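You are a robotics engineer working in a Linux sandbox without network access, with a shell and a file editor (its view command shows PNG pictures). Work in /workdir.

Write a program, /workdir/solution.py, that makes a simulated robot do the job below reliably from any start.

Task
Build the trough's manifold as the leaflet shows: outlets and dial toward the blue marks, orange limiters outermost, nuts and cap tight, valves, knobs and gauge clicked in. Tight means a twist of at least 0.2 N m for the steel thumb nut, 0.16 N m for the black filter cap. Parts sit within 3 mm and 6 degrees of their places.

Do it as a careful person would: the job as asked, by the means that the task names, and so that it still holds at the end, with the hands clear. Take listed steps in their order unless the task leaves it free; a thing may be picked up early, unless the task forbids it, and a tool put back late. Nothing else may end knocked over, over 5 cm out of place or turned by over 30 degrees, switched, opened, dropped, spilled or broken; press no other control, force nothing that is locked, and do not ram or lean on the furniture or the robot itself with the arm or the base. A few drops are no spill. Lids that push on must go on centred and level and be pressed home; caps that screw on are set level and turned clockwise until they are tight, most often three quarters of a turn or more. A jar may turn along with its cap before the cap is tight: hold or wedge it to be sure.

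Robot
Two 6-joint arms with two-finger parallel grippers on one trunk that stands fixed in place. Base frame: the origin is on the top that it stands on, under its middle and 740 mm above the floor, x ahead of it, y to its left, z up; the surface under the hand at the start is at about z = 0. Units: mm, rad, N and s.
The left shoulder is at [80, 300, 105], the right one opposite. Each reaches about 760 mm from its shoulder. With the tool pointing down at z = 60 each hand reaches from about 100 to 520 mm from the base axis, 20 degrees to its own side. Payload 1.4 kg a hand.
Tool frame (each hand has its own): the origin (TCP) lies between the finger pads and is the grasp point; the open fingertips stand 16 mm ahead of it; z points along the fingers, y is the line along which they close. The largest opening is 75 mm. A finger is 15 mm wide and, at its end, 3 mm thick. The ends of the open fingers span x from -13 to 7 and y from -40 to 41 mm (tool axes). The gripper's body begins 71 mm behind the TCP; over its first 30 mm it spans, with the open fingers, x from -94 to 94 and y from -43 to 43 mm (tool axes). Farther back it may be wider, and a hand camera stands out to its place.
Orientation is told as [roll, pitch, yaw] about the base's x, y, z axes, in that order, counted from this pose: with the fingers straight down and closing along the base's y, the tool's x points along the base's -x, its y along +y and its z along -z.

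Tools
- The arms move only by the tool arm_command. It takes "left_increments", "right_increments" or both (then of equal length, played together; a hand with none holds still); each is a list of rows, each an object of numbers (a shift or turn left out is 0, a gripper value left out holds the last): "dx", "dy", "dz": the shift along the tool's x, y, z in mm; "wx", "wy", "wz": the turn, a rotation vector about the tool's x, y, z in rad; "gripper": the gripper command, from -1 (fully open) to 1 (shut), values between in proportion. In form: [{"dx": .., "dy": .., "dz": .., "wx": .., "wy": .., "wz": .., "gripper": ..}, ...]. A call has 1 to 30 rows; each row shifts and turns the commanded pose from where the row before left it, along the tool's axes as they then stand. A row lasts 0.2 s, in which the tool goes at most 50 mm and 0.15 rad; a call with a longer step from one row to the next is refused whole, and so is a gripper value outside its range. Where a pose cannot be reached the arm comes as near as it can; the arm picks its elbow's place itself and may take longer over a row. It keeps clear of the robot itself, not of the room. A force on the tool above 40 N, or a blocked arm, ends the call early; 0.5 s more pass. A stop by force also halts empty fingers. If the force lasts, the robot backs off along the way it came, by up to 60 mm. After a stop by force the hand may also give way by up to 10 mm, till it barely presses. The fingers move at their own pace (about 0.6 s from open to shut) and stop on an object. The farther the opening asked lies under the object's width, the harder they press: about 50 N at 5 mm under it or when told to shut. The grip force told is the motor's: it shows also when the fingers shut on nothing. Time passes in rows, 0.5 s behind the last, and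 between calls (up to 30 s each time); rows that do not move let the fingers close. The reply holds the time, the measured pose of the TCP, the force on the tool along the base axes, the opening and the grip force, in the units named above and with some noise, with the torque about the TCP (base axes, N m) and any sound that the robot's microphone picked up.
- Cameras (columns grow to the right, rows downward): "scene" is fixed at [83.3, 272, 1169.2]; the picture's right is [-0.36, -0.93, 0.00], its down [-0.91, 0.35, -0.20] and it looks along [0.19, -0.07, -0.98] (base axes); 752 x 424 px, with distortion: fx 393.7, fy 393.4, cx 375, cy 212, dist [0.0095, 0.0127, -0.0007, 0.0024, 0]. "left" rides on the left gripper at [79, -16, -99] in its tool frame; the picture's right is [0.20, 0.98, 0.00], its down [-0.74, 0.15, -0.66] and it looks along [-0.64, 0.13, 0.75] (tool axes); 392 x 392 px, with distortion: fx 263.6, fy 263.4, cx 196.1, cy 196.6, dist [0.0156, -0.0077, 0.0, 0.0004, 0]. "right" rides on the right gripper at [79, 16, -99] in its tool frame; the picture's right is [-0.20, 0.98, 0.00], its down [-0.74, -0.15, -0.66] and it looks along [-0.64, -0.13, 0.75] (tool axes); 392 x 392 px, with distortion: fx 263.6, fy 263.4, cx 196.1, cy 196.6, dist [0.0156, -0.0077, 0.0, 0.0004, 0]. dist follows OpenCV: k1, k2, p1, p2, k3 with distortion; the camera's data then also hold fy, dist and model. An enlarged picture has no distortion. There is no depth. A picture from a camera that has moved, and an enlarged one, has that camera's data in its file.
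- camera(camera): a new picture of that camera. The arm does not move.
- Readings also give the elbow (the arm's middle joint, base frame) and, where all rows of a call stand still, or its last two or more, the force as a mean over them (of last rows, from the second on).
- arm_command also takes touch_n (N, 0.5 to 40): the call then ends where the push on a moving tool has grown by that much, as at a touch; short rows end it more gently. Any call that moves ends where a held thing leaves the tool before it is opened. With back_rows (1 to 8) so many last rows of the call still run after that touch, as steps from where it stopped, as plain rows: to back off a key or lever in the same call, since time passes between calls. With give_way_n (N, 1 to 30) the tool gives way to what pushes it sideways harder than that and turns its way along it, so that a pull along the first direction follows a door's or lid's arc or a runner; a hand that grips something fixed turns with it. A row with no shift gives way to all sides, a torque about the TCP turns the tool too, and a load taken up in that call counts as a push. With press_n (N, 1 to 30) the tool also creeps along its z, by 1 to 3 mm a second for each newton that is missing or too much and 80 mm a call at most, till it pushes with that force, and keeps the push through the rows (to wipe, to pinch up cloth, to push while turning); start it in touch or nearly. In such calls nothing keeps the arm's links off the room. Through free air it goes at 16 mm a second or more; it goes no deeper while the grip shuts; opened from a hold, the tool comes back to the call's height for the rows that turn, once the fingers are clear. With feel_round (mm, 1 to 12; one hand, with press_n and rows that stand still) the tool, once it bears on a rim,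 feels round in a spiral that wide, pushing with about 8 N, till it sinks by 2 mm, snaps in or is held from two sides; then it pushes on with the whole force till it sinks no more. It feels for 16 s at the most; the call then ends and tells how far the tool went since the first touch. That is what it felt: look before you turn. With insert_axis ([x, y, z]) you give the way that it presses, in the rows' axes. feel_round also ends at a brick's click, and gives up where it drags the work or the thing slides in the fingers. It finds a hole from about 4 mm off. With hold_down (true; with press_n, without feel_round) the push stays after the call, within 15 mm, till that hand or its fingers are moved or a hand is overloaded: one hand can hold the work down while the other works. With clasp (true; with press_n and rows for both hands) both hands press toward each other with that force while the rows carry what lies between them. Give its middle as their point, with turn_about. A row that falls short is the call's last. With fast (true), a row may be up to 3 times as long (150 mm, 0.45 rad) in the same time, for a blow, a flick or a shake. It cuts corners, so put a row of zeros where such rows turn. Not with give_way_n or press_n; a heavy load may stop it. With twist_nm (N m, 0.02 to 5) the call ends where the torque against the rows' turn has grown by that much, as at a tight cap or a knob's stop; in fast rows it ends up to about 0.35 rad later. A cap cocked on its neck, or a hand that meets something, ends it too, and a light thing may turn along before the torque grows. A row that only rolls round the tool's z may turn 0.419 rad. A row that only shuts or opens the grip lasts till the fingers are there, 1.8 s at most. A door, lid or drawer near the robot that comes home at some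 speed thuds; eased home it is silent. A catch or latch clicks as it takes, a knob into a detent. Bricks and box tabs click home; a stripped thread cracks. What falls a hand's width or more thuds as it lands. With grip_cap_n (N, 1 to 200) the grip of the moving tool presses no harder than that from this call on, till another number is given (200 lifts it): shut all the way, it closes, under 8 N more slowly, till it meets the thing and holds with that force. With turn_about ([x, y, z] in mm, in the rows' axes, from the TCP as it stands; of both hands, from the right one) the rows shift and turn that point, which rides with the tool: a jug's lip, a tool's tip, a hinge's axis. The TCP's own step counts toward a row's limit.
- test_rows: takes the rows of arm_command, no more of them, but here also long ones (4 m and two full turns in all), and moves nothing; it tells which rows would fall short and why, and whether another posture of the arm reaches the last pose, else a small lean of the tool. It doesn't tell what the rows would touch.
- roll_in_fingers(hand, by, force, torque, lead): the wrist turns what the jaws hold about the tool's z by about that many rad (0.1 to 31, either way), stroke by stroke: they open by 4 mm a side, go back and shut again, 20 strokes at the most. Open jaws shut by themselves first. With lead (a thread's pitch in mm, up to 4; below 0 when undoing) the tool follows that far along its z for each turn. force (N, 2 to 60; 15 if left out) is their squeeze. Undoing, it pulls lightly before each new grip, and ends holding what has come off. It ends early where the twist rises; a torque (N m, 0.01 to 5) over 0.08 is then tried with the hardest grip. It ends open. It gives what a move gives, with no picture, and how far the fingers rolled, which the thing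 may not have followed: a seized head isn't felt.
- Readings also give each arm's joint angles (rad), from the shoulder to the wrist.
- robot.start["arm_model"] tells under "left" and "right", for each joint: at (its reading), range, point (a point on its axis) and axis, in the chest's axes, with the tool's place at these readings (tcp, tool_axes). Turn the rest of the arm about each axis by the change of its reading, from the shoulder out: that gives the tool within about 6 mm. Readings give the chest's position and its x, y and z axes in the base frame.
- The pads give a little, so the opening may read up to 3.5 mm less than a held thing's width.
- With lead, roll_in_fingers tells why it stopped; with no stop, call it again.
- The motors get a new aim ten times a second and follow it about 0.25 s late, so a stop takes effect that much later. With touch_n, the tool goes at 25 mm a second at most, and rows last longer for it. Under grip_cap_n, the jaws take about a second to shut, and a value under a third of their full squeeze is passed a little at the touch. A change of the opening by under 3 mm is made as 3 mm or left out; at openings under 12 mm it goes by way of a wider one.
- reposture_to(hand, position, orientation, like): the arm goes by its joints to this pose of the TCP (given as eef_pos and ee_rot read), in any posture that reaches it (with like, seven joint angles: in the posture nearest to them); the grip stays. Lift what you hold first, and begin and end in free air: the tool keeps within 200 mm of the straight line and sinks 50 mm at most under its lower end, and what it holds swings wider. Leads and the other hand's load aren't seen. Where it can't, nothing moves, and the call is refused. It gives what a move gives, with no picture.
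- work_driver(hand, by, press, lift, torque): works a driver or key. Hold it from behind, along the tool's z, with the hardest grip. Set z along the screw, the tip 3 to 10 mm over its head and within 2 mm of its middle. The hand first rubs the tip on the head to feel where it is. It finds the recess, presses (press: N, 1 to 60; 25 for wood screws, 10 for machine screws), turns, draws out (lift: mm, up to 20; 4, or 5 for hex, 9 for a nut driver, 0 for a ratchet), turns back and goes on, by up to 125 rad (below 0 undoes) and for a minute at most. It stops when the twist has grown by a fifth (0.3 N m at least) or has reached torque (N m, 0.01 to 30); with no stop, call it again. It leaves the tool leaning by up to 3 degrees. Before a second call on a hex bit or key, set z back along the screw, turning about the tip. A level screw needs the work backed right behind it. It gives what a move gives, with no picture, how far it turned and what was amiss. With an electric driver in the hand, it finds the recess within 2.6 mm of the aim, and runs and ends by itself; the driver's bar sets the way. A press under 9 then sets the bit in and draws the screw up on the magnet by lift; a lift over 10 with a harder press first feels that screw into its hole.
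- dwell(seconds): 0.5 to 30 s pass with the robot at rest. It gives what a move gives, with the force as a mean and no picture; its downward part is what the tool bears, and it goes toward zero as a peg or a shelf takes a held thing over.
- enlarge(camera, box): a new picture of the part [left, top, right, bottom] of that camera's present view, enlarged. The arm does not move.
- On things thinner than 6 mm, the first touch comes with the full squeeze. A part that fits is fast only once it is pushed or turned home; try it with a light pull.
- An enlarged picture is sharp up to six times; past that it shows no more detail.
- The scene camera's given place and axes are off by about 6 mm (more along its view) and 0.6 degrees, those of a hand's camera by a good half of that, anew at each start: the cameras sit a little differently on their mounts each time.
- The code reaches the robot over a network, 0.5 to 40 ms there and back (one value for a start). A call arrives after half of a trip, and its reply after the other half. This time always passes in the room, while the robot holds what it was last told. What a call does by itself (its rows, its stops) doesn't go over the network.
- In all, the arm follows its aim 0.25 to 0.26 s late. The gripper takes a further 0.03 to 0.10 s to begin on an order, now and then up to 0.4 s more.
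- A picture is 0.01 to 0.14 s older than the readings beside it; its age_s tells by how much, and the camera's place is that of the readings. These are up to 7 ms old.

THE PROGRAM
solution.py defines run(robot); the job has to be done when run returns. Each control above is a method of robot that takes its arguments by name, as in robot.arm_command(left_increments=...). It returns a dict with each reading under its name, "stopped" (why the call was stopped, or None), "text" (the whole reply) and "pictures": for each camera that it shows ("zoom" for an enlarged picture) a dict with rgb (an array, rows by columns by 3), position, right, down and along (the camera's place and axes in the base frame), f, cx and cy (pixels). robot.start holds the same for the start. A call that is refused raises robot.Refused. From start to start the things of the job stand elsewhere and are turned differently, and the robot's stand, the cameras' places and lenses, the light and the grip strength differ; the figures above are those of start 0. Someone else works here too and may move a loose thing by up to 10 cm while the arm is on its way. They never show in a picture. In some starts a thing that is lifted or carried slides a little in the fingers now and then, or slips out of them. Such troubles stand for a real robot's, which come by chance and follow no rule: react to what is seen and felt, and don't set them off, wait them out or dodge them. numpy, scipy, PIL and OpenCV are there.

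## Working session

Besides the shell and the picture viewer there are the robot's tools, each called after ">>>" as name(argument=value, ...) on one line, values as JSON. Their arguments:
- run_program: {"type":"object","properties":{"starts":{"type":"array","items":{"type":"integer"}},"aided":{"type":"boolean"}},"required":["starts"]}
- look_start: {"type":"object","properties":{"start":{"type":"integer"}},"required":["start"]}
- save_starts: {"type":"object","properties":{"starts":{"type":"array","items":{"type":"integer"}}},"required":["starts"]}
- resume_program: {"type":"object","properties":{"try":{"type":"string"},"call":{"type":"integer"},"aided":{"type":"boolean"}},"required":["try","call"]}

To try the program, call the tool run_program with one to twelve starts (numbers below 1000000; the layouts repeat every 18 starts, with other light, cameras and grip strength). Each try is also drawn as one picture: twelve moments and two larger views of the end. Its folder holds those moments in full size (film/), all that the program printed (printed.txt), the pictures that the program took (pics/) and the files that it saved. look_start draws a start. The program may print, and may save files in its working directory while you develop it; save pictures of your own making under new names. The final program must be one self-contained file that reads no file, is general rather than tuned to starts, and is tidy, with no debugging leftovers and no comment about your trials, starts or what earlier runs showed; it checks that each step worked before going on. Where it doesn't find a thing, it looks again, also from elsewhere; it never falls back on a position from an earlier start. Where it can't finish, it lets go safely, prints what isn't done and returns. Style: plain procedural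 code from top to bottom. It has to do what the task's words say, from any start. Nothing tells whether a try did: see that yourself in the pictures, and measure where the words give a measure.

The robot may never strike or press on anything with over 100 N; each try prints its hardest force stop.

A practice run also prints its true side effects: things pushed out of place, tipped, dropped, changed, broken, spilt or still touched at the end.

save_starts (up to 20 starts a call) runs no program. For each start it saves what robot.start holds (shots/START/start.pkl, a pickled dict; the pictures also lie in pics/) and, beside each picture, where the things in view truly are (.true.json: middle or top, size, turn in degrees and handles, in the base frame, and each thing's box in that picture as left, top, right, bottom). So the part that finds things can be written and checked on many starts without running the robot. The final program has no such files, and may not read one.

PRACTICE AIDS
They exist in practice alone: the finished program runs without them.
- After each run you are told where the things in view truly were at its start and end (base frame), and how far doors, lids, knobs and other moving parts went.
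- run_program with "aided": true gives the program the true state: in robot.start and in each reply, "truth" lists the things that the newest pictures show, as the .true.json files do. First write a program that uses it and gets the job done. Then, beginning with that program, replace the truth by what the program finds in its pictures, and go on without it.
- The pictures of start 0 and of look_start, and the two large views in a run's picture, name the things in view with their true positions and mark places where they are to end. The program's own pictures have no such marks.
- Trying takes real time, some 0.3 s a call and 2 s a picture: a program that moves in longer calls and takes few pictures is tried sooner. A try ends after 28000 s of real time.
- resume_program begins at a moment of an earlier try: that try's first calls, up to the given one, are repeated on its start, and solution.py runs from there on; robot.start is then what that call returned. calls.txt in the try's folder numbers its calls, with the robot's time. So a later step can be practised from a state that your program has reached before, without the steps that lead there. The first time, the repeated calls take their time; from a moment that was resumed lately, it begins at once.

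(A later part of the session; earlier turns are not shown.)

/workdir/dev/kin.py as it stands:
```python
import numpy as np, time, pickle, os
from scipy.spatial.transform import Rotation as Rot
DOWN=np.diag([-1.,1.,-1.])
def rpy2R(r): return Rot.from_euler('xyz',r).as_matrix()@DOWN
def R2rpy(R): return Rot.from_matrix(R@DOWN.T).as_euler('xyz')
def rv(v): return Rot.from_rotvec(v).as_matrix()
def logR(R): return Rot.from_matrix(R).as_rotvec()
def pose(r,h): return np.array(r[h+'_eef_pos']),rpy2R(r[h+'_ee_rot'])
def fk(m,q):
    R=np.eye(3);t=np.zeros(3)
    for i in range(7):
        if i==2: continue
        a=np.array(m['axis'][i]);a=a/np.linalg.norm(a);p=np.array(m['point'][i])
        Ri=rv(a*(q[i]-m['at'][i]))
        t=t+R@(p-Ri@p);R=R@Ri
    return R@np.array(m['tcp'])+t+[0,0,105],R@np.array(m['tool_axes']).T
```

>>> run_program(starts=[7])

```text
start 7: the program ran to its end; ended at 33 s after 39 calls; force stops 0; side effects: none; picture: runs/004_start7/film.png
truly, at the start (base frame, mm): brass manifold pipe middle [435.0, 29.0, 27.0], turned -88.0 degrees; mesh filter middle [543.0, 263.0, 20.0], turned 164.0 degrees; orange flow limiter middle [59.0, -168.0, 9.0], turned -17.0 degrees; green flow limiter middle [290.0, -355.0, 9.0], turned -67.0 degrees; green flow limiter middle [121.0, -70.0, 9.0], turned -21.0 degrees; steel thumb nut middle [423.0, 389.0, 11.0], turned -159.0 degrees; steel thumb nut middle [364.0, 124.0, 11.0], turned 18.0 degrees; black filter cap middle [240.0, 440.0, 14.0], turned 142.0 degrees; white valve head middle [491.0, -397.0, 12.0], turned -8.0 degrees; blue valve knob middle [583.0, -253.0, 8.0], turned -168.0 degrees; white valve head middle [424.0, -199.0, 12.0], turned -14.0 degrees; blue valve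 knob middle [427.0, -380.0, 8.0], turned 130.0 degrees; white valve head middle [476.0, -269.0, 12.0], turned 71.0 degrees; blue valve knob middle [219.0, -397.0, 8.0], turned -111.0 degrees; white valve head middle [131.0, -197.0, 12.0], turned -39.0 degrees; blue valve knob middle [183.0, -7.0, 8.0], turned 17.0 degrees
truly, at the end (base frame, mm): brass manifold pipe middle [435.0, 29.0, 27.0], turned -88.0 degrees; mesh filter middle [543.0, 263.0, 20.0], turned 164.0 degrees; orange flow limiter middle [59.0, -168.0, 9.0], turned -17.0 degrees; green flow limiter middle [290.0, -355.0, 9.0], turned -67.0 degrees; green flow limiter middle [121.0, -70.0, 9.0], turned -21.0 degrees; steel thumb nut middle [423.0, 389.0, 11.0], turned -159.0 degrees; steel thumb nut middle [364.0, 124.0, 11.0], turned 18.0 degrees; black filter cap middle [240.0, 440.0, 14.0], turned 142.0 degrees; white valve head middle [491.0, -397.0, 12.0], turned -8.0 degrees; blue valve knob middle [583.0, -253.0, 8.0], turned -168.0 degrees; white valve head middle [424.0, -199.0, 12.0], turned -14.0 degrees; blue valve knob middle [427.0, -380.0, 8.0], turned 130.0 degrees; white valve head middle [476.0, -269.0, 12.0], turned 71.0 degrees; blue valve knob middle [219.0, -397.0, 8.0], turned -111.0 degrees; white valve head middle [131.0, -197.0, 12.0], turned -39.0 degrees; blue valve knob middle [183.0, -7.0, 8.0], turned 17.0 degrees
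9, 0.01] None []
{'dz': -1} real 0.52 t 20.0 [397.1, 295.4, 118.5] [-0.012, 0.01, 0.003] [-2.6, -0.3, -0.3] [0.005, 0.436, 0.0, 1.318, 1.396, 1.559, 0.01] None []
{'dz': 1} real 0.54 t 20.7 [397.2, 295.3, 118.5] [-0.012, 0.009, 0.003] [-0.9, 0.3, 0.1] [0.007, 0.436, 0.0, 1.318, 1.396, 1.559, 0.01] None []
{'dz': 1} real 0.54 t 21.4 [397.3, 295.2, 118.4] [-0.012, 0.009, 0.003] [-0.9, 0.6, -1.5] [0.007, 0.436, 0.0, 1.318, 1.396, 1.559, 0.01] None []
{'dz': 1} real 0.56 t 22.1 [397.4, 295.4, 118.4] [-0.012, 0.009, 0.003] [1.8, 0.1, 1.0] [0.007, 0.436, 0.0, 1.319, 1.395, 1.559, 0.01] None []
{'dz': 1} real 1.10 t 22.9 [397.2, 295.4, 118.1] [-0.012, 0.009, 0.003] [1.8, 0.8, 0.9] [0.007, 0.436, 0.0, 1.319, 1.395, 1.559, 0.01] None []
dwell real 1.49 t 25.4 [397.1, 295.3, 118.0] [-0.012, 0.011, 0.003] [1.0, 0.1, 1.1] [0.007, 0.436, 0.0, 1.321, 1.395, 1.559, 0.01] None []
rep real 0.95 t 26.4 [380.2, 198.7, 202.3] [-0.009, -0.506, -0.297] [-0.5, 1.9, 0.9] [0.304, -0.021, 0.0, 1.573, 1.086, 1.566, 0.005] None []
t: 26.4
left_eef_pos: [380.2, 198.7, 202.3]
left_ee_rot: [-0.009, -0.506, -0.297]
left_contact_force: [-0.5, 1.9, 0.9]
left_ft_torque: [-0.09, 0.02, -0.07]
left_grip_width: 75.0
left_grip_force: 0.0
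left_joint angles: [0.304, -0.021, 0.0, 1.573, 1.086, 1.566, 0.005]
left_elbow: [74.1, 296.2, 369.0]
right_eef_pos: [399.5, -294.2, 121.1]
right_ee_rot: [0.01, 0.014, 0.009]
right_contact_force: [1.2, 0.4, 0.3]
right_ft_torque: [0.0, 0.0, 0.02]
right_grip_width: 75.0
right_grip_force: 0.0
right_joint angles: [0.01, 0.452, 0.0, 1.286, 1.417, 1.56, 0.002]
right_elbow: [195.0, -298.0, 343.1]
chest position: [0.1, -0.1, 105.0]
chest axes: [[1.0, 0.0, 0.0], [0.0, 1.0, 0.0], [0.0, 0.0, 1.0]]
0.6950745582580566 taken ['stopped', 'text', 'taken', 'pictures']
0.4052431583404541 2.62 times; it has an f, cx and cy of its own (392, 392, 3)
0.3669462203979492 1.96 times; it has an f, cx and cy of its own (392, 392, 3)
0.7434244155883789 taken
long real 3.85 t 32.9 [381.7, 199.5, 197.9] [-0.003, -0.49, -0.309] [2.3, -0.3, 1.3] [0.3, -0.007, 0.0, 1.571, 1.087, 1.564, -0.009] None []
0.7456161975860596 {'stopped': None, 'text': 'left hand would fall short: row 1 (row 1: joint 4 at its end (1 is at the shoulder); short by 186.0 mm and 0.0 rad; no clear posture reaches the last pose from here)', 'left hand would fall short': 'row 1 (row 1: joint 4 at its end (1 is at the shoulder); short by 186.0 mm and 0.0 rad; no clear posture reaches the last pose from here)', 'pictures': {}}
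```

```bash
cd /workdir; cat runs/004*/printed.txt | cut -c1-330
```

```text
/workdir/runs/004_start7 ['.link', 'solution.py', 'printed.txt', 'pics'] 2
zero real 0.70 t 0.9 [397.0, 294.1, 116.6] [-0.012, 0.012, 0.004] [-0.8, 0.8, 0.6] [0.009, 0.436, 0.0, 1.326, 1.389, 1.559, 0.012] None []
zero real 0.63 t 1.9 [397.0, 294.1, 116.6] [-0.012, 0.012, 0.004] [0.0, 0.2, -0.5] [0.009, 0.436, 0.0, 1.326, 1.389, 1.559, 0.012] None []
zero real 0.62 t 2.8 [397.0, 294.1, 116.6] [-0.012, 0.012, 0.004] [0.6, 0.4, 0.1] [0.009, 0.436, 0.0, 1.326, 1.389, 1.559, 0.012] None []
t: 2.8
left_eef_pos: [397.0, 294.1, 116.6]
left_ee_rot: [-0.012, 0.012, 0.004]
left_contact_force: [0.6, 0.4, 0.1]
left_mean force: [0.14, -0.23, -0.17]
left_ft_torque: [0.01, 0.0, -0.01]
left_grip_width: 75.0
left_grip_force: 0.0
left_joint angles: [0.009, 0.436, 0.0, 1.326, 1.389, 1.559, 0.012]
left_elbow: [192.1, 298.8, 343.8]
right_eef_pos: [399.4, -294.2, 121.1]
right_ee_rot: [0.01, 0.014, 0.009]
right_contact_force: [1.0, 0.4, -0.7]
right_mean force: [0.05, 0.3, 0.0]
right_ft_torque: [-0.01, 0.02, 0.01]
right_grip_width: 75.0
right_grip_force: 0.0
right_joint angles: [0.012, 0.452, 0.0, 1.286, 1.417, 1.56, 0.002]
right_elbow: [195.0, -298.0, 343.1]
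left joints allow a turn about the tool's z of: [2.094, -2.094]
chest position: [0.1, -0.1, 105.0]
chest axes: [[1.0, 0.0, 0.0], [0.0, 1.0, 0.0], [0.0, 0.0, 1.0]]
{'dz': -10} real 0.63 t 3.5 [396.9, 294.1, 125.5] [-0.012, 0.01, 0.004] [-4.5, 0.4, -1.8] [0.01, 0.438, 0.0, 1.288, 1.426, 1.559, 0.012] None []
{'dz': -10} real 0.67 t 4.3 [396.7, 294.9, 135.9] [-0.012, 0.007, 0.005] [-5.6, -0.5, -3.6] [0.007, 0.438, 0.0, 1.244, 1.464, 1.559, 0.012] None []
{'dz': 10} real 0.57 t 5.0 [396.1, 294.1, 129.8] [-0.012, 0.011, 0.004] [2.7, 0.0, 1.4] [0.01, 0.436, 0.0, 1.274, 1.442, 1.559, 0.012] None []
{'dz': 10} real 1.31 t 5.7 [396.1, 293.4, 118.2] [-0.012, 0.014, 0.002] [4.9, 0.1, 2.1] [0.012, 0.436, 0.0, 1.321, 1.398, 1.557, 0.014] None []
{'dy': 1} real 0.57 t 6.4 [395.5, 294.4, 117.7] [-0.012, 0.016, 0.004] [1.7, -0.3, 1.5] [0.009, 0.436, 0.0, 1.323, 1.398, 1.559, 0.012] None []
{'dy': 1} real 0.58 t 7.2 [395.5, 294.8, 117.7] [-0.012, 0.016, 0.005] [0.8, 0.2, 0.3] [0.007, 0.436, 0.0, 1.323, 1.398, 1.559, 0.012] None []
{'dy': 1} real 0.64 t 7.9 [395.8, 296.1, 117.7] [-0.012, 0.016, 0.007] [0.0, 0.0, 0.2] [0.003, 0.436, 0.0, 1.323, 1.398, 1.559, 0.01] None []
{'dy': 1} real 0.56 t 8.6 [395.8, 297.5, 117.7] [-0.012, 0.016, 0.009] [0.4, -0.4, -0.1] [0.0, 0.436, 0.0, 1.323, 1.398, 1.559, 0.009] None []
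{'dy': -1} real 0.59 t 9.3 [395.8, 297.0, 117.7] [-0.012, 0.016, 0.007] [0.6, 0.5, -0.2] [0.002, 0.436, 0.0, 1.323, 1.398, 1.559, 0.009] None []
{'dy': -1} real 0.56 t 10.0 [395.7, 296.0, 117.8] [-0.012, 0.016, 0.005] [1.6, 1.2, 0.5] [0.003, 0.436, 0.0, 1.323, 1.398, 1.559, 0.01] None []
{'dy': -1} real 0.56 t 10.7 [395.7, 296.0, 117.8] [-0.012, 0.016, 0.005] [1.6, -0.2, 1.1] [0.003, 0.436, 0.0, 1.323, 1.398, 1.559, 0.01] None []
{'dy': -1} real 1.16 t 11.4 [395.7, 295.7, 117.7] [-0.012, 0.018, 0.005] [0.1, 0.2, 0.8] [0.005, 0.436, 0.0, 1.323, 1.398, 1.559, 0.01] None []
{'dx': 1} real 0.58 t 12.2 [395.3, 295.6, 117.1] [-0.012, 0.018, 0.003] [1.5, 0.3, 0.8] [0.005, 0.436, 0.0, 1.325, 1.396, 1.559, 0.01] None []
{'dx': 1} real 0.56 t 12.9 [394.0, 295.2, 115.1] [-0.012, 0.023, 0.003] [1.2, 1.0, 0.9] [0.005, 0.436, 0.0, 1.335, 1.395, 1.559, 0.01] None []
{'dx': 1} real 0.61 t 13.6 [393.7, 295.1, 115.0] [-0.012, 0.024, 0.003] [4.9, 0.2, 1.5] [0.007, 0.435, 0.0, 1.337, 1.393, 1.559, 0.01] None []
{'dx': 1} real 0.56 t 14.3 [392.6, 295.5, 114.1] [-0.012, 0.03, 0.004] [3.7, 0.4, 0.8] [0.005, 0.435, 0.0, 1.342, 1.393, 1.559, 0.01] None []
{'dx': -1} real 0.54 t 15.0 [393.0, 295.4, 114.0] [-0.012, 0.028, 0.004] [2.0, 1.0, -0.1] [0.005, 0.436, 0.0, 1.342, 1.393, 1.559, 0.01] None []
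{'dx': -1} real 0.52 t 15.7 [392.8, 295.3, 114.0] [-0.012, 0.03, 0.004] [-3.2, 1.1, -1.5] [0.007, 0.436, 0.0, 1.34, 1.395, 1.559, 0.01] None []
{'dx': -1} real 0.52 t 16.4 [393.1, 295.7, 114.3] [-0.012, 0.028, 0.004] [-3.1, 0.0, -1.7] [0.005, 0.436, 0.0, 1.339, 1.395, 1.559, 0.009] None []
{'dx': -1} real 1.12 t 17.1 [394.1, 295.4, 115.2] [-0.012, 0.022, 0.004] [-2.6, 0.3, -0.4] [0.005, 0.436, 0.0, 1.335, 1.393, 1.559, 0.01] None []
{'dz': -1} real 0.51 t 17.9 [394.0, 295.3, 115.3] [-0.012, 0.022, 0.004] [-2.3, 0.7, -2.0] [0.007, 0.436, 0.0, 1.335, 1.393, 1.559, 0.01] None []
{'dz': -1} real 0.55 t 18.6 [395.7, 295.4, 117.1] [-0.012, 0.016, 0.003] [-2.7, 0.2, -0.9] [0.007, 0.436, 0.0, 1.326, 1.395, 1.559, 0.01] None []
{'dz': -1} real 0.51 t 19.3 [396.7, 295.2, 118.1] [-0.012, 0.012, 0.003] [-1.7, 0.6, -1.8] [0.007, 0.436, 0.0, 1.319, 1.396, 1.559, 0.01] None []
{'dz': -1} real 0.52 t 20.0 [397.1, 295.4, 118.5] [-0.012, 0.01, 0.003] [-2.6, -0.3, -0.3] [0.005, 0.436, 0.0, 1.318, 1.396, 1.559, 0.01] None []
{'dz': 1} real 0.54 t 20.7 [397.2, 295.3, 118.5] [-0.012, 0.009, 0.003] [-0.9, 0.3, 0.1] [0.007, 0.436, 0.0, 1.318, 1.396, 1.559, 0.01] None []
{'dz': 1} real 0.54 t 21.4 [397.3, 295.2, 118.4] [-0.012, 0.009, 0.003] [-0.9, 0.6, -1.5] [0.007, 0.436, 0.0, 1.318, 1.396, 1.559, 0.01] None []
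{'dz': 1} real 0.56 t 22.1 [397.4, 295.4, 118.4] [-0.012, 0.009, 0.003] [1.8, 0.1, 1.0] [0.007, 0.436, 0.0, 1.319, 1.395, 1.559, 0.01] None []
{'dz': 1} real 1.10 t 22.9 [397.2, 295.4, 118.1] [-0.012, 0.009, 0.003] [1.8, 0.8, 0.9] [0.007, 0.436, 0.0, 1.319, 1.395, 1.559, 0.01] None []
dwell real 1.49 t 25.4 [397.1, 295.3, 118.0] [-0.012, 0.011, 0.003] [1.0, 0.1, 1.1] [0.007, 0.436, 0.0, 1.321, 1.395, 1.559, 0.01] None []
rep real 0.95 t 26.4 [380.2, 198.7, 202.3] [-0.009, -0.506, -0.297] [-0.5, 1.9, 0.9] [0.304, -0.021, 0.0, 1.573, 1.086, 1.566, 0.005] None []
t: 26.4
left_eef_pos: [380.2, 198.7, 202.3]
left_ee_rot: [-0.009, -0.506, -0.297]
left_contact_force: [-0.5, 1.9, 0.9]
left_ft_torque: [-0.09, 0.02, -0.07]
left_grip_width: 75.0
left_grip_force: 0.0
left_joint angles: [0.304, -0.021, 0.0, 1.573, 1.086, 1.566, 0.005]
left_elbow: [74.1, 296.2, 369.0]
right_eef_pos: [399.5, -294.2, 121.1]
right_ee_rot: [0.01, 0.014, 0.009]
right_contact_force: [1.2, 0.4, 0.3]
right_ft_torque: [0.0, 0.0, 0.02]
right_grip_width: 75.0
right_grip_force: 0.0
right_joint angles: [0.01, 0.452, 0.0, 1.286, 1.417, 1.56, 0.002]
right_elbow: [195.0, -298.0, 343.1]
chest position: [0.1, -0.1, 105.0]
chest axes: [[1.0, 0.0, 0.0], [0.0, 1.0, 0.0], [0.0, 0.0, 1.0]]
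0.6950745582580566 taken ['stopped', 'text', 'taken', 'pictures']
0.4052431583404541 2.62 times; it has an f, cx and cy of its own (392, 392, 3)
0.3669462203979492 1.96 times; it has an f, cx and cy of its own (392, 392, 3)
0.7434244155883789 taken
long real 3.85 t 32.9 [381.7, 199.5, 197.9] [-0.003, -0.49, -0.309] [2.3, -0.3, 1.3] [0.3, -0.007, 0.0, 1.571, 1.087, 1.564, -0.009] None []
0.7456161975860596 {'stopped': None, 'text': 'left hand would fall short: row 1 (row 1: joint 4 at its end (1 is at the shoulder); short by 186.0 mm and 0.0 rad; no clear posture reaches the last pose from here)', 'left hand would fall short': 'row 1 (row 1: joint 4 at its end (1 is at the shoulder); short by 186.0 mm and 0.0 ra
```

```bash
cd /workdir && cat > dev/base.py <<'E'
import cv2
LOG=[]
class S: pass
def setup(robot):
    S.robot=robot; S.r=robot.start; S.n=0
def call(name,**kw):
    r=getattr(S.robot,name)(**kw)
    if 'left_eef_pos' in r: S.r=r
    return r
def go(h,p,R,grip=None,step=40,astep=0.14,**kw):
    p0,R0=pose(S.r,h); p=np.array(p,float)
    w=logR(R0.T@R); n=max(1,int(np.ceil(max(np.linalg.norm(p-p0)/step,np.linalg.norm(w)/astep))))
    rows=[]
    for i in range(n):
        d=(R0@rv(w*i/n)).T@(p-p0)/n
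        row=dict(dx=d[0],dy=d[1],dz=d[2],wx=w[0]/n,wy=w[1]/n,wz=w[2]/n)
        if grip is not None: row['gripper']=grip
        rows.append({k:float(v) for k,v in row.items()})
    for i in range(0,n,30):
        r=call('arm_command',**{h+'_increments':rows[i:i+30]},**kw)
        if r['stopped']: print('STOP',r['stopped']);break
    return r
def rep(h,p,R,**kw):
    return call('reposture_to',hand=h,position=[float(v) for v in p],orientation=[float(v) for v in R2rpy(R)],**kw)
def snap(cam,tag,box=None):
    r=call('camera',camera=cam) if box is None else call('enlarge',camera=cam,box=[float(b) for b in box])
    p=r['pictures'][cam if box is None else 'zoom']
    LOG.append(dict(tag=tag,cam=cam,pic=p,read={k:v for k,v in S.r.items() if k not in('pictures','text')},truth=r.get('truth')))
    return p
def save(): pickle.dump(LOG,open('log.pkl','wb'))
def proj(p,X):
    X=np.asarray(X,float)-p['position']; z=X@p['along']
    return np.stack([p['cx']+p['f']*(X@p['right'])/z,p['cy']+p['f']*(X@p['down'])/z],-1)
def campic(h):
    p,R=pose(S.r,h); s=1 if h=='left' else -1
    return dict(position=p+R@[79,-16*s,-99],right=R@[0.2*s,0.98,0],down=R@[-.74,.15*s,-.66],along=R@[-.64,.13*s,.75],f=263.6,cx=196,cy=196.6)
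def zoom_at(h,X,tag,half=33):
    u=proj(campic(h),X)
    u=np.clip(u,half,392-half)
    return snap(h,tag,[u[0]-half,u[1]-half,u[0]+half,u[1]+half])
def Rz(a): return rv([0,0,a])
def Ry(a): return rv([0,a,0])
def Rx(a): return rv([a,0,0])
E
cat > dev/e1.py <<'E'
def run(robot):
    setup(robot)
    go('right',[330,-330,170],Ry(-0.2)@DOWN)
    h='left'
    go(h,[330,294,200],Ry(-0.5)@DOWN)
    rep(h,[420,120,230],Rz(-0.3)@Ry(-0.9)@DOWN)
    snap(h,'a'); snap('scene','s')
    rep(h,[470,60,130],Rz(-0.4)@Ry(-1.3)@DOWN)
    snap(h,'a'); snap('scene','s')
    for x in range(0,392,98):
        for y in range(0,294,98): snap(h,'z',[x,y,x+98,y+98])
    rep(h,[380,150,250],Rz(-0.3)@Ry(-0.5)@DOWN)
    snap(h,'a')
    save()
E
cat > dev/mk.sh <<'E'
#!/bin/bash
cd /workdir; cat dev/kin.py dev/base.py "$@" > solution.py
E
chmod +x dev/mk.sh; dev/mk.sh dev/e1.py
cat > dev/mont.py <<'E'
import sys,cv2,numpy as np,glob
def mont(ims,out,cols=4,w=None,labels=None):
    ims=[cv2.imread(i) if isinstance(i,str) else i for i in ims]
    if w: ims=[cv2.resize(i,(w,int(i.shape[0]*w/i.shape[1])),interpolation=cv2.INTER_AREA if w<i.shape[1] else cv2.INTER_CUBIC) for i in ims]
    H=max(i.shape[0] for i in ims);W=max(i.shape[1] for i in ims)
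    rows=(len(ims)+cols-1)//cols
    g=np.zeros((rows*H,cols*W,3),np.uint8)
    for k,i in enumerate(ims):
        y,x=k//cols*H,k%cols*W
        g[y:y+i.shape[0],x:x+i.shape[1]]=i
        if labels: cv2.putText(g,str(labels[k]),(x+3,y+14),0,0.45,(0,255,255),1)
    cv2.imwrite(out,g)
if __name__=='__main__':
    fs=sys.argv[3:]
    mont(fs,'/tmp/a.png',int(sys.argv[1]),int(sys.argv[2]) or None,[f.split('/')[-1][:-4] for f in fs])
E
```

```text
(no output)
```

>>> run_program(starts=[7])

```text
start 7: the program ran to its end; ended at 6 s after 22 calls; force stops 0; side effects: none; picture: runs/005_start7/film.png
truly, at the start (base frame, mm): brass manifold pipe middle [435.0, 29.0, 27.0], turned -88.0 degrees; mesh filter middle [543.0, 263.0, 20.0], turned 164.0 degrees; orange flow limiter middle [59.0, -168.0, 9.0], turned -17.0 degrees; green flow limiter middle [290.0, -355.0, 9.0], turned -67.0 degrees; green flow limiter middle [121.0, -70.0, 9.0], turned -21.0 degrees; steel thumb nut middle [423.0, 389.0, 11.0], turned -159.0 degrees; steel thumb nut middle [364.0, 124.0, 11.0], turned 18.0 degrees; black filter cap middle [240.0, 440.0, 14.0], turned 142.0 degrees; white valve head middle [491.0, -397.0, 12.0], turned -8.0 degrees; blue valve knob middle [583.0, -253.0, 8.0], turned -168.0 degrees; white valve head middle [424.0, -199.0, 12.0], turned -14.0 degrees; blue valve knob middle [427.0, -380.0, 8.0], turned 130.0 degrees; white valve head middle [476.0, -269.0, 12.0], turned 71.0 degrees; blue valve knob middle [219.0, -397.0, 8.0], turned -111.0 degrees; white valve head middle [131.0, -197.0, 12.0], turned -39.0 degrees; blue valve knob middle [183.0, -7.0, 8.0], turned 17.0 degrees
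truly, at the end (base frame, mm): brass manifold pipe middle [435.0, 29.0, 27.0], turned -88.0 degrees; mesh filter middle [543.0, 263.0, 20.0], turned 164.0 degrees; orange flow limiter middle [59.0, -168.0, 9.0], turned -17.0 degrees; green flow limiter middle [290.0, -355.0, 9.0], turned -67.0 degrees; green flow limiter middle [121.0, -70.0, 9.0], turned -21.0 degrees; steel thumb nut middle [423.0, 389.0, 11.0], turned -159.0 degrees; steel thumb nut middle [364.0, 124.0, 11.0], turned 18.0 degrees; black filter cap middle [240.0, 440.0, 14.0], turned 142.0 degrees; white valve head middle [491.0, -397.0, 12.0], turned -8.0 degrees; blue valve knob middle [583.0, -253.0, 8.0], turned -168.0 degrees; white valve head middle [424.0, -199.0, 12.0], turned -14.0 degrees; blue valve knob middle [427.0, -380.0, 8.0], turned 130.0 degrees; white valve head middle [476.0, -269.0, 12.0], turned 71.0 degrees; blue valve knob middle [219.0, -397.0, 8.0], turned -111.0 degrees; white valve head middle [131.0, -197.0, 12.0], turned -39.0 degrees; blue valve knob middle [183.0, -7.0, 8.0], turned 17.0 degrees
```

```bash
cd /workdir; python3 dev/mont.py 4 392 $(ls runs/005*/pics/*.png | tail -n +4 | head -16)
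```

```text
(no output)
```

View /tmp/a.png

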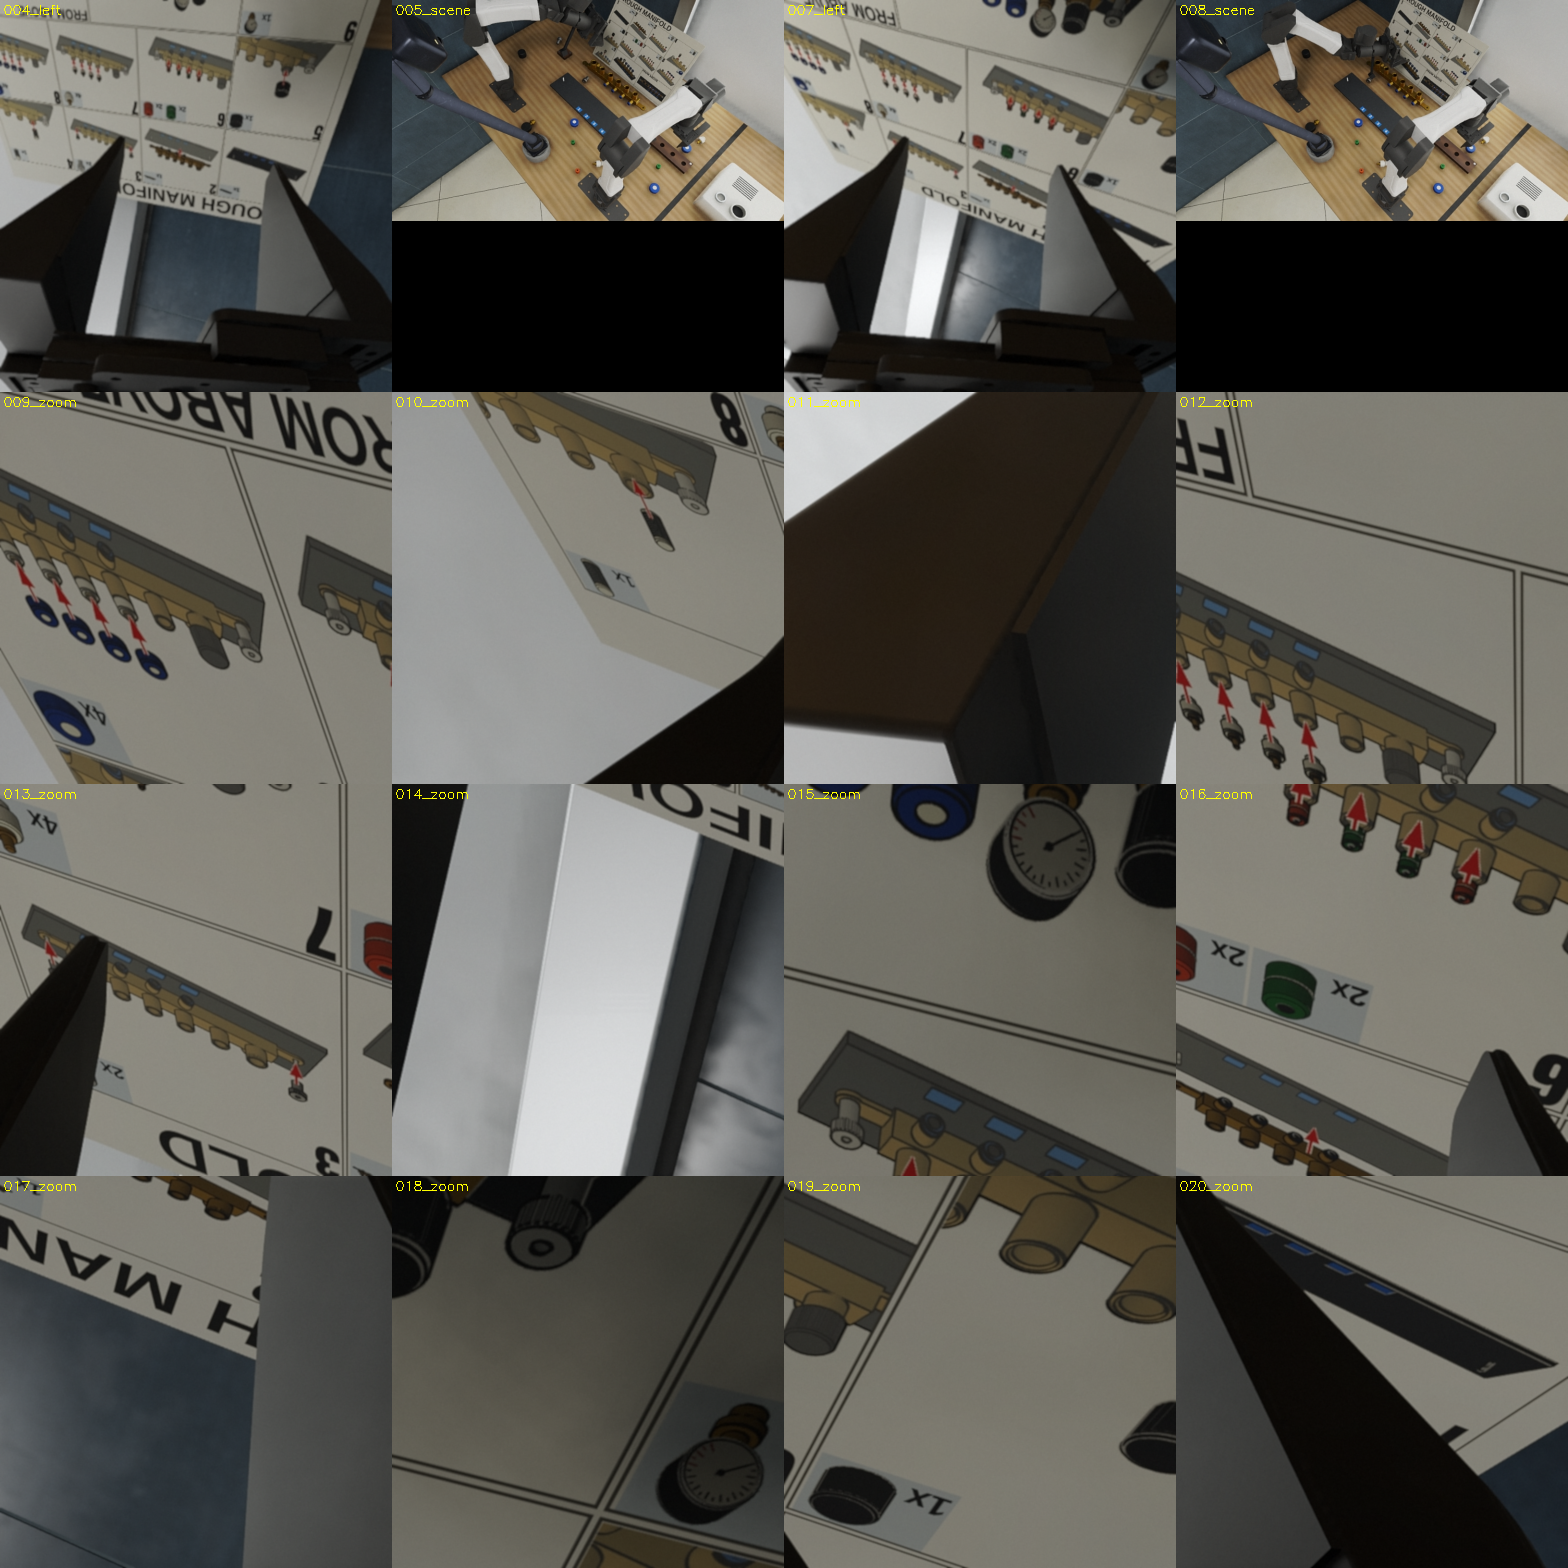

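```bash
cd /workdir && cat >> dev/base.py <<'E'
def view_pose(h,X,R,dist,uv=(196,100)):
    s=1 if h=='left' else -1
    d=np.array([0.2*s,0.98,0])*(uv[0]-196)/263.6+np.array([-.74,.15*s,-.66])*(uv[1]-196)/263.6+[-.64,.13*s,.75]
    d/=np.linalg.norm(d)
    return np.array(X,float)-R@(np.array([79,-16*s,-99])+d*dist)
def radial(h,X):
    return np.arctan2(X[1]-(300 if h=='left' else -300),X[0]-60)
E
cat > dev/e1.py <<'E'
def run(robot):
    setup(robot)
    go('right',[330,-330,170],Ry(-0.2)@DOWN)
    h='left'
    go(h,[330,294,200],Ry(-0.5)@DOWN)
    rep(h,[430,90,200],Rz(-0.2)@Ry(-0.55)@DOWN)
    snap(h,'a')
    for y in (0,65,130):
        for x in range(30,330,75): snap(h,'z',[x,y,x+80,y+80])
    for nm,X in [('filter',[543,263,20]),('nut',[423,389,11]),('cap',[240,440,14]),('nut2',[364,124,11]),('hold',[375,335,10]),('pipeL',[440,180,27]),('pipeM',[435,29,27]),('stud',[327,180,18])]:
        for pit in (0.3,-0.35):
            R=Rz(radial(h,X))@Ry(pit)@DOWN
            p=view_pose(h,X,R,200)
            p[2]=max(p[2],85)
            try:
                rep(h,p,R)
            except robot.Refused as e:
                print(nm,pit,e); continue
            snap(h,nm); zoom_at(h,X,nm+'z',45)
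    save()
E
dev/mk.sh dev/e1.py
```

```text
(no output)
```

>>> run_program(starts=[7])

```text
start 7: the program ran to its end; ended at 14 s after 50 calls; force stops 0; side effects: none; picture: runs/006_start7/film.png
truly, at the start (base frame, mm): brass manifold pipe middle [435.0, 29.0, 27.0], turned -88.0 degrees; mesh filter middle [543.0, 263.0, 20.0], turned 164.0 degrees; orange flow limiter middle [59.0, -168.0, 9.0], turned -17.0 degrees; green flow limiter middle [290.0, -355.0, 9.0], turned -67.0 degrees; green flow limiter middle [121.0, -70.0, 9.0], turned -21.0 degrees; steel thumb nut middle [423.0, 389.0, 11.0], turned -159.0 degrees; steel thumb nut middle [364.0, 124.0, 11.0], turned 18.0 degrees; black filter cap middle [240.0, 440.0, 14.0], turned 142.0 degrees; white valve head middle [491.0, -397.0, 12.0], turned -8.0 degrees; blue valve knob middle [583.0, -253.0, 8.0], turned -168.0 degrees; white valve head middle [424.0, -199.0, 12.0], turned -14.0 degrees; blue valve knob middle [427.0, -380.0, 8.0], turned 130.0 degrees; white valve head middle [476.0, -269.0, 12.0], turned 71.0 degrees; blue valve knob middle [219.0, -397.0, 8.0], turned -111.0 degrees; white valve head middle [131.0, -197.0, 12.0], turned -39.0 degrees; blue valve knob middle [183.0, -7.0, 8.0], turned 17.0 degrees
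truly, at the end (base frame, mm): brass manifold pipe middle [435.0, 29.0, 27.0], turned -88.0 degrees; mesh filter middle [543.0, 263.0, 20.0], turned 164.0 degrees; orange flow limiter middle [59.0, -168.0, 9.0], turned -17.0 degrees; green flow limiter middle [290.0, -355.0, 9.0], turned -67.0 degrees; green flow limiter middle [121.0, -70.0, 9.0], turned -21.0 degrees; steel thumb nut middle [364.0, 124.0, 11.0], turned 18.0 degrees; black filter cap middle [240.0, 440.0, 14.0], turned 142.0 degrees; white valve head middle [491.0, -397.0, 12.0], turned -8.0 degrees; blue valve knob middle [583.0, -253.0, 8.0], turned -168.0 degrees; white valve head middle [424.0, -199.0, 12.0], turned -14.0 degrees; blue valve knob middle [427.0, -380.0, 8.0], turned 130.0 degrees; white valve head middle [476.0, -269.0, 12.0], turned 71.0 degrees; blue valve knob middle [219.0, -397.0, 8.0], turned -111.0 degrees; white valve head middle [131.0, -197.0, 12.0], turned -39.0 degrees; blue valve knob middle [183.0, -7.0, 8.0], turned 17.0 degrees; pressure gauge middle [37.0, 106.0, 11.0], turned -87.0 degrees
filter 0.3 it found no way there; nothing moved
nut 0.3 it found no way there; nothing moved
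nut2 0.3 it found no way there; nothing moved
hold 0.3 it found no way there; nothing moved
pipeL 0.3 it found no way there; nothing moved
pipeM 0.3 it found no way there; nothing moved
stud 0.3 it found no way there; nothing moved
```

```bash
cd /workdir; cat > /tmp/m.py <<'E'
import pickle,sys,glob,cv2
sys.path.insert(0,'dev')
from mont import mont
L=pickle.load(open(sorted(glob.glob('runs/*/log.pkl'))[-1],'rb'))
Z=[l['pic']['rgb'][::-1,::-1,::-1].copy() for l in L if l['tag']=='z'][::-1]
mont([cv2.convertScaleAbs(z,alpha=1.5) for z in Z],'/tmp/a.png',4)
Z=[l for l in L if l['tag'][-1]=='z' and l['tag']!='z']
mont([l['pic']['rgb'][::-1,::-1,::-1].copy() for l in Z],'/tmp/b.png',4,labels=[l['tag'] for l in Z])
E
python3 /tmp/m.py
```

```text
(no output)
```

View /tmp/a.png

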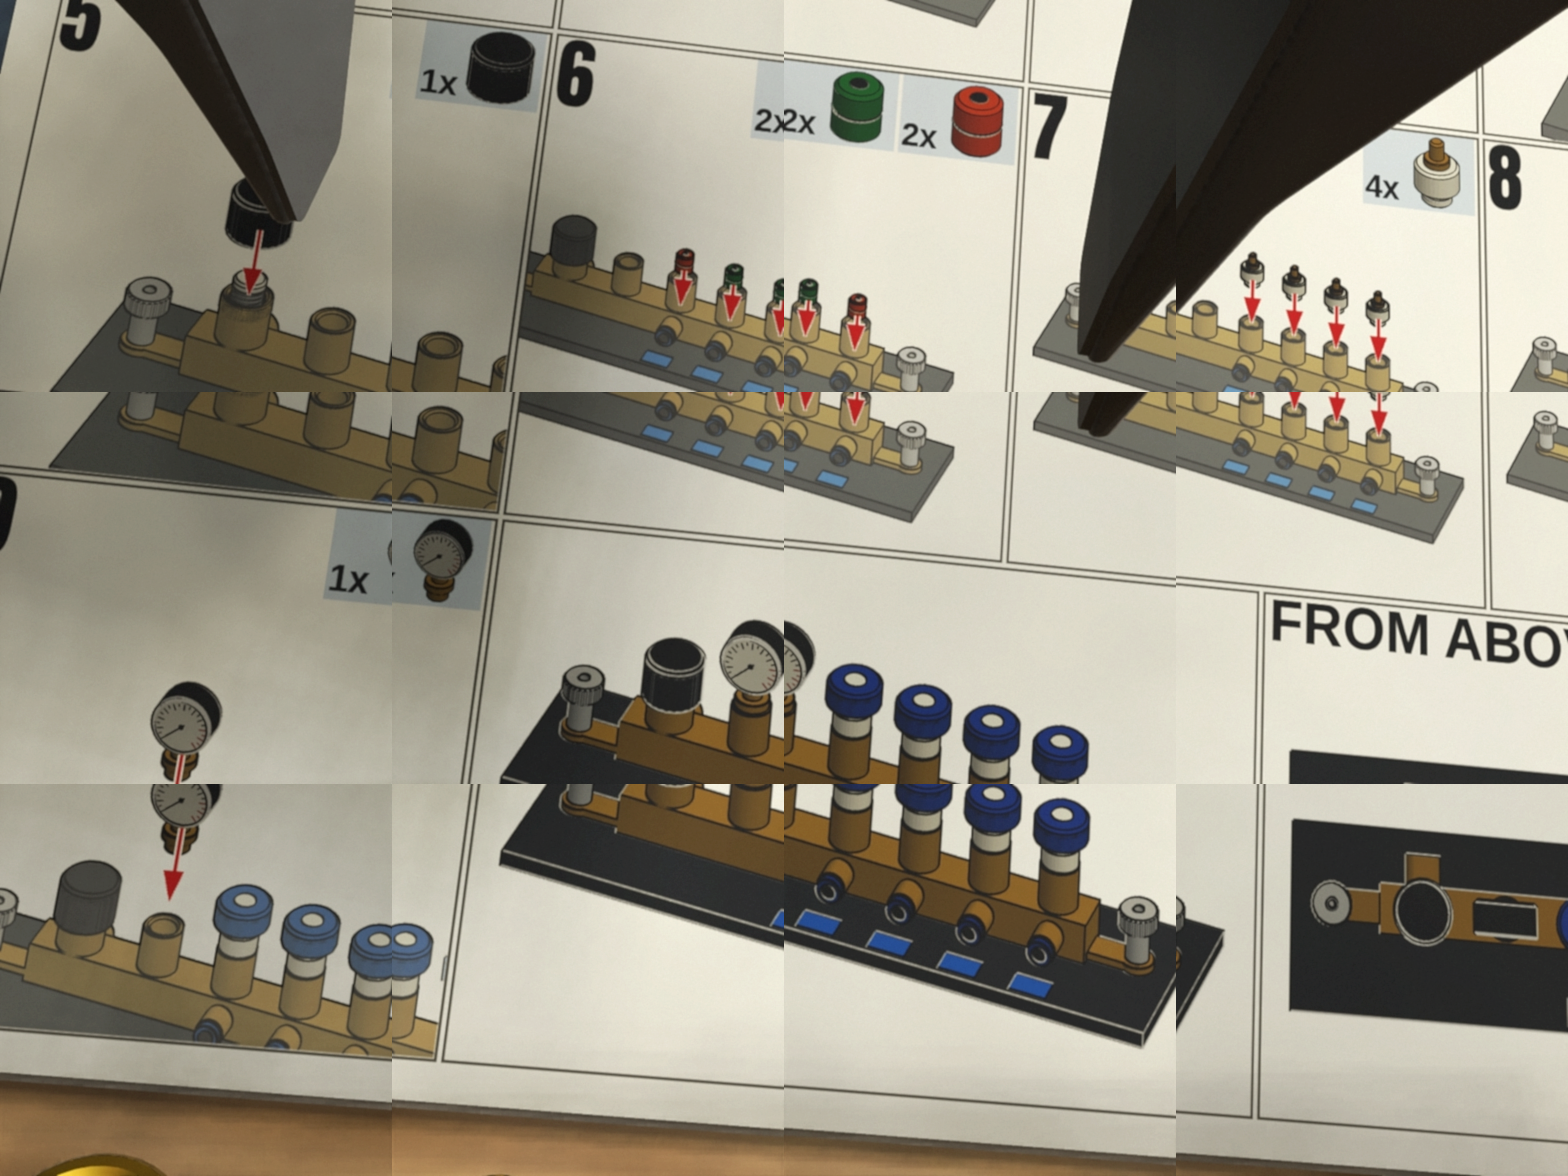

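View /tmp/b.png

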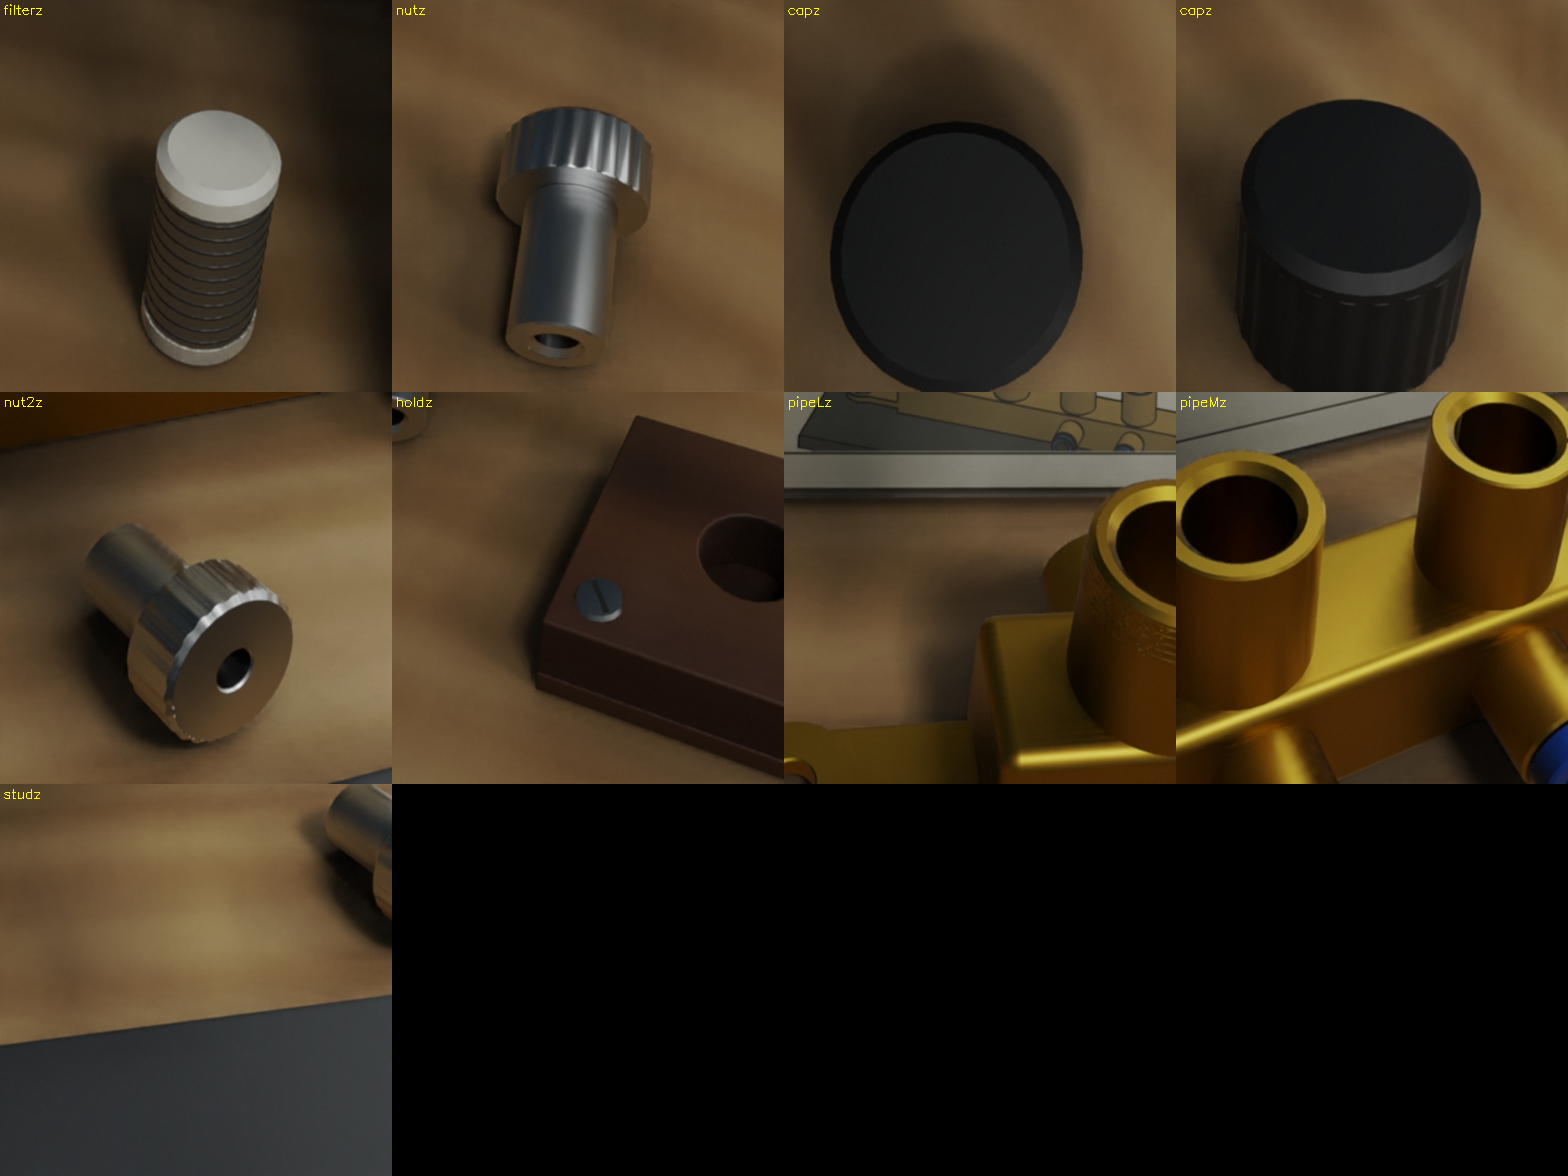

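```bash
cd /workdir; cat > /tmp/m.py <<'E'
import pickle,sys,glob,cv2,numpy as np
sys.path.insert(0,'dev')
from mont import mont
ims=[]
for s in range(18):
    p=pickle.load(open(f'shots/{s}/start.pkl','rb'))['pictures']['scene']
    xs=np.arange(800,-150,-2.5); ys=np.arange(950,-750,-2.5)
    X=np.stack(list(np.meshgrid(xs,ys,indexing='ij'))+[np.zeros((len(xs),len(ys)))+8],-1)-p['position']
    z=X@p['along']; u=p['cx']+p['f']*(X@p['right'])/z; v=p['cy']+p['f']*(X@p['down'])/z
    im=cv2.remap(p['rgb'][:,:,::-1].copy(),u.astype('f'),v.astype('f'),cv2.INTER_CUBIC)
    for x in range(0,800,100):
        for y in range(-700,950,100): cv2.circle(im,(int((950-y)/2.5),int((800-x)/2.5)),1 if (x or y) else 4,(0,0,255),-1)
    ims.append(im)
sel=[0,2,4,7,9,13,15,6]
mont([ims[i] for i in sel],'/tmp/a.png',2,labels=sel)
E
python3 /tmp/m.py
```

```text
(no output)
```

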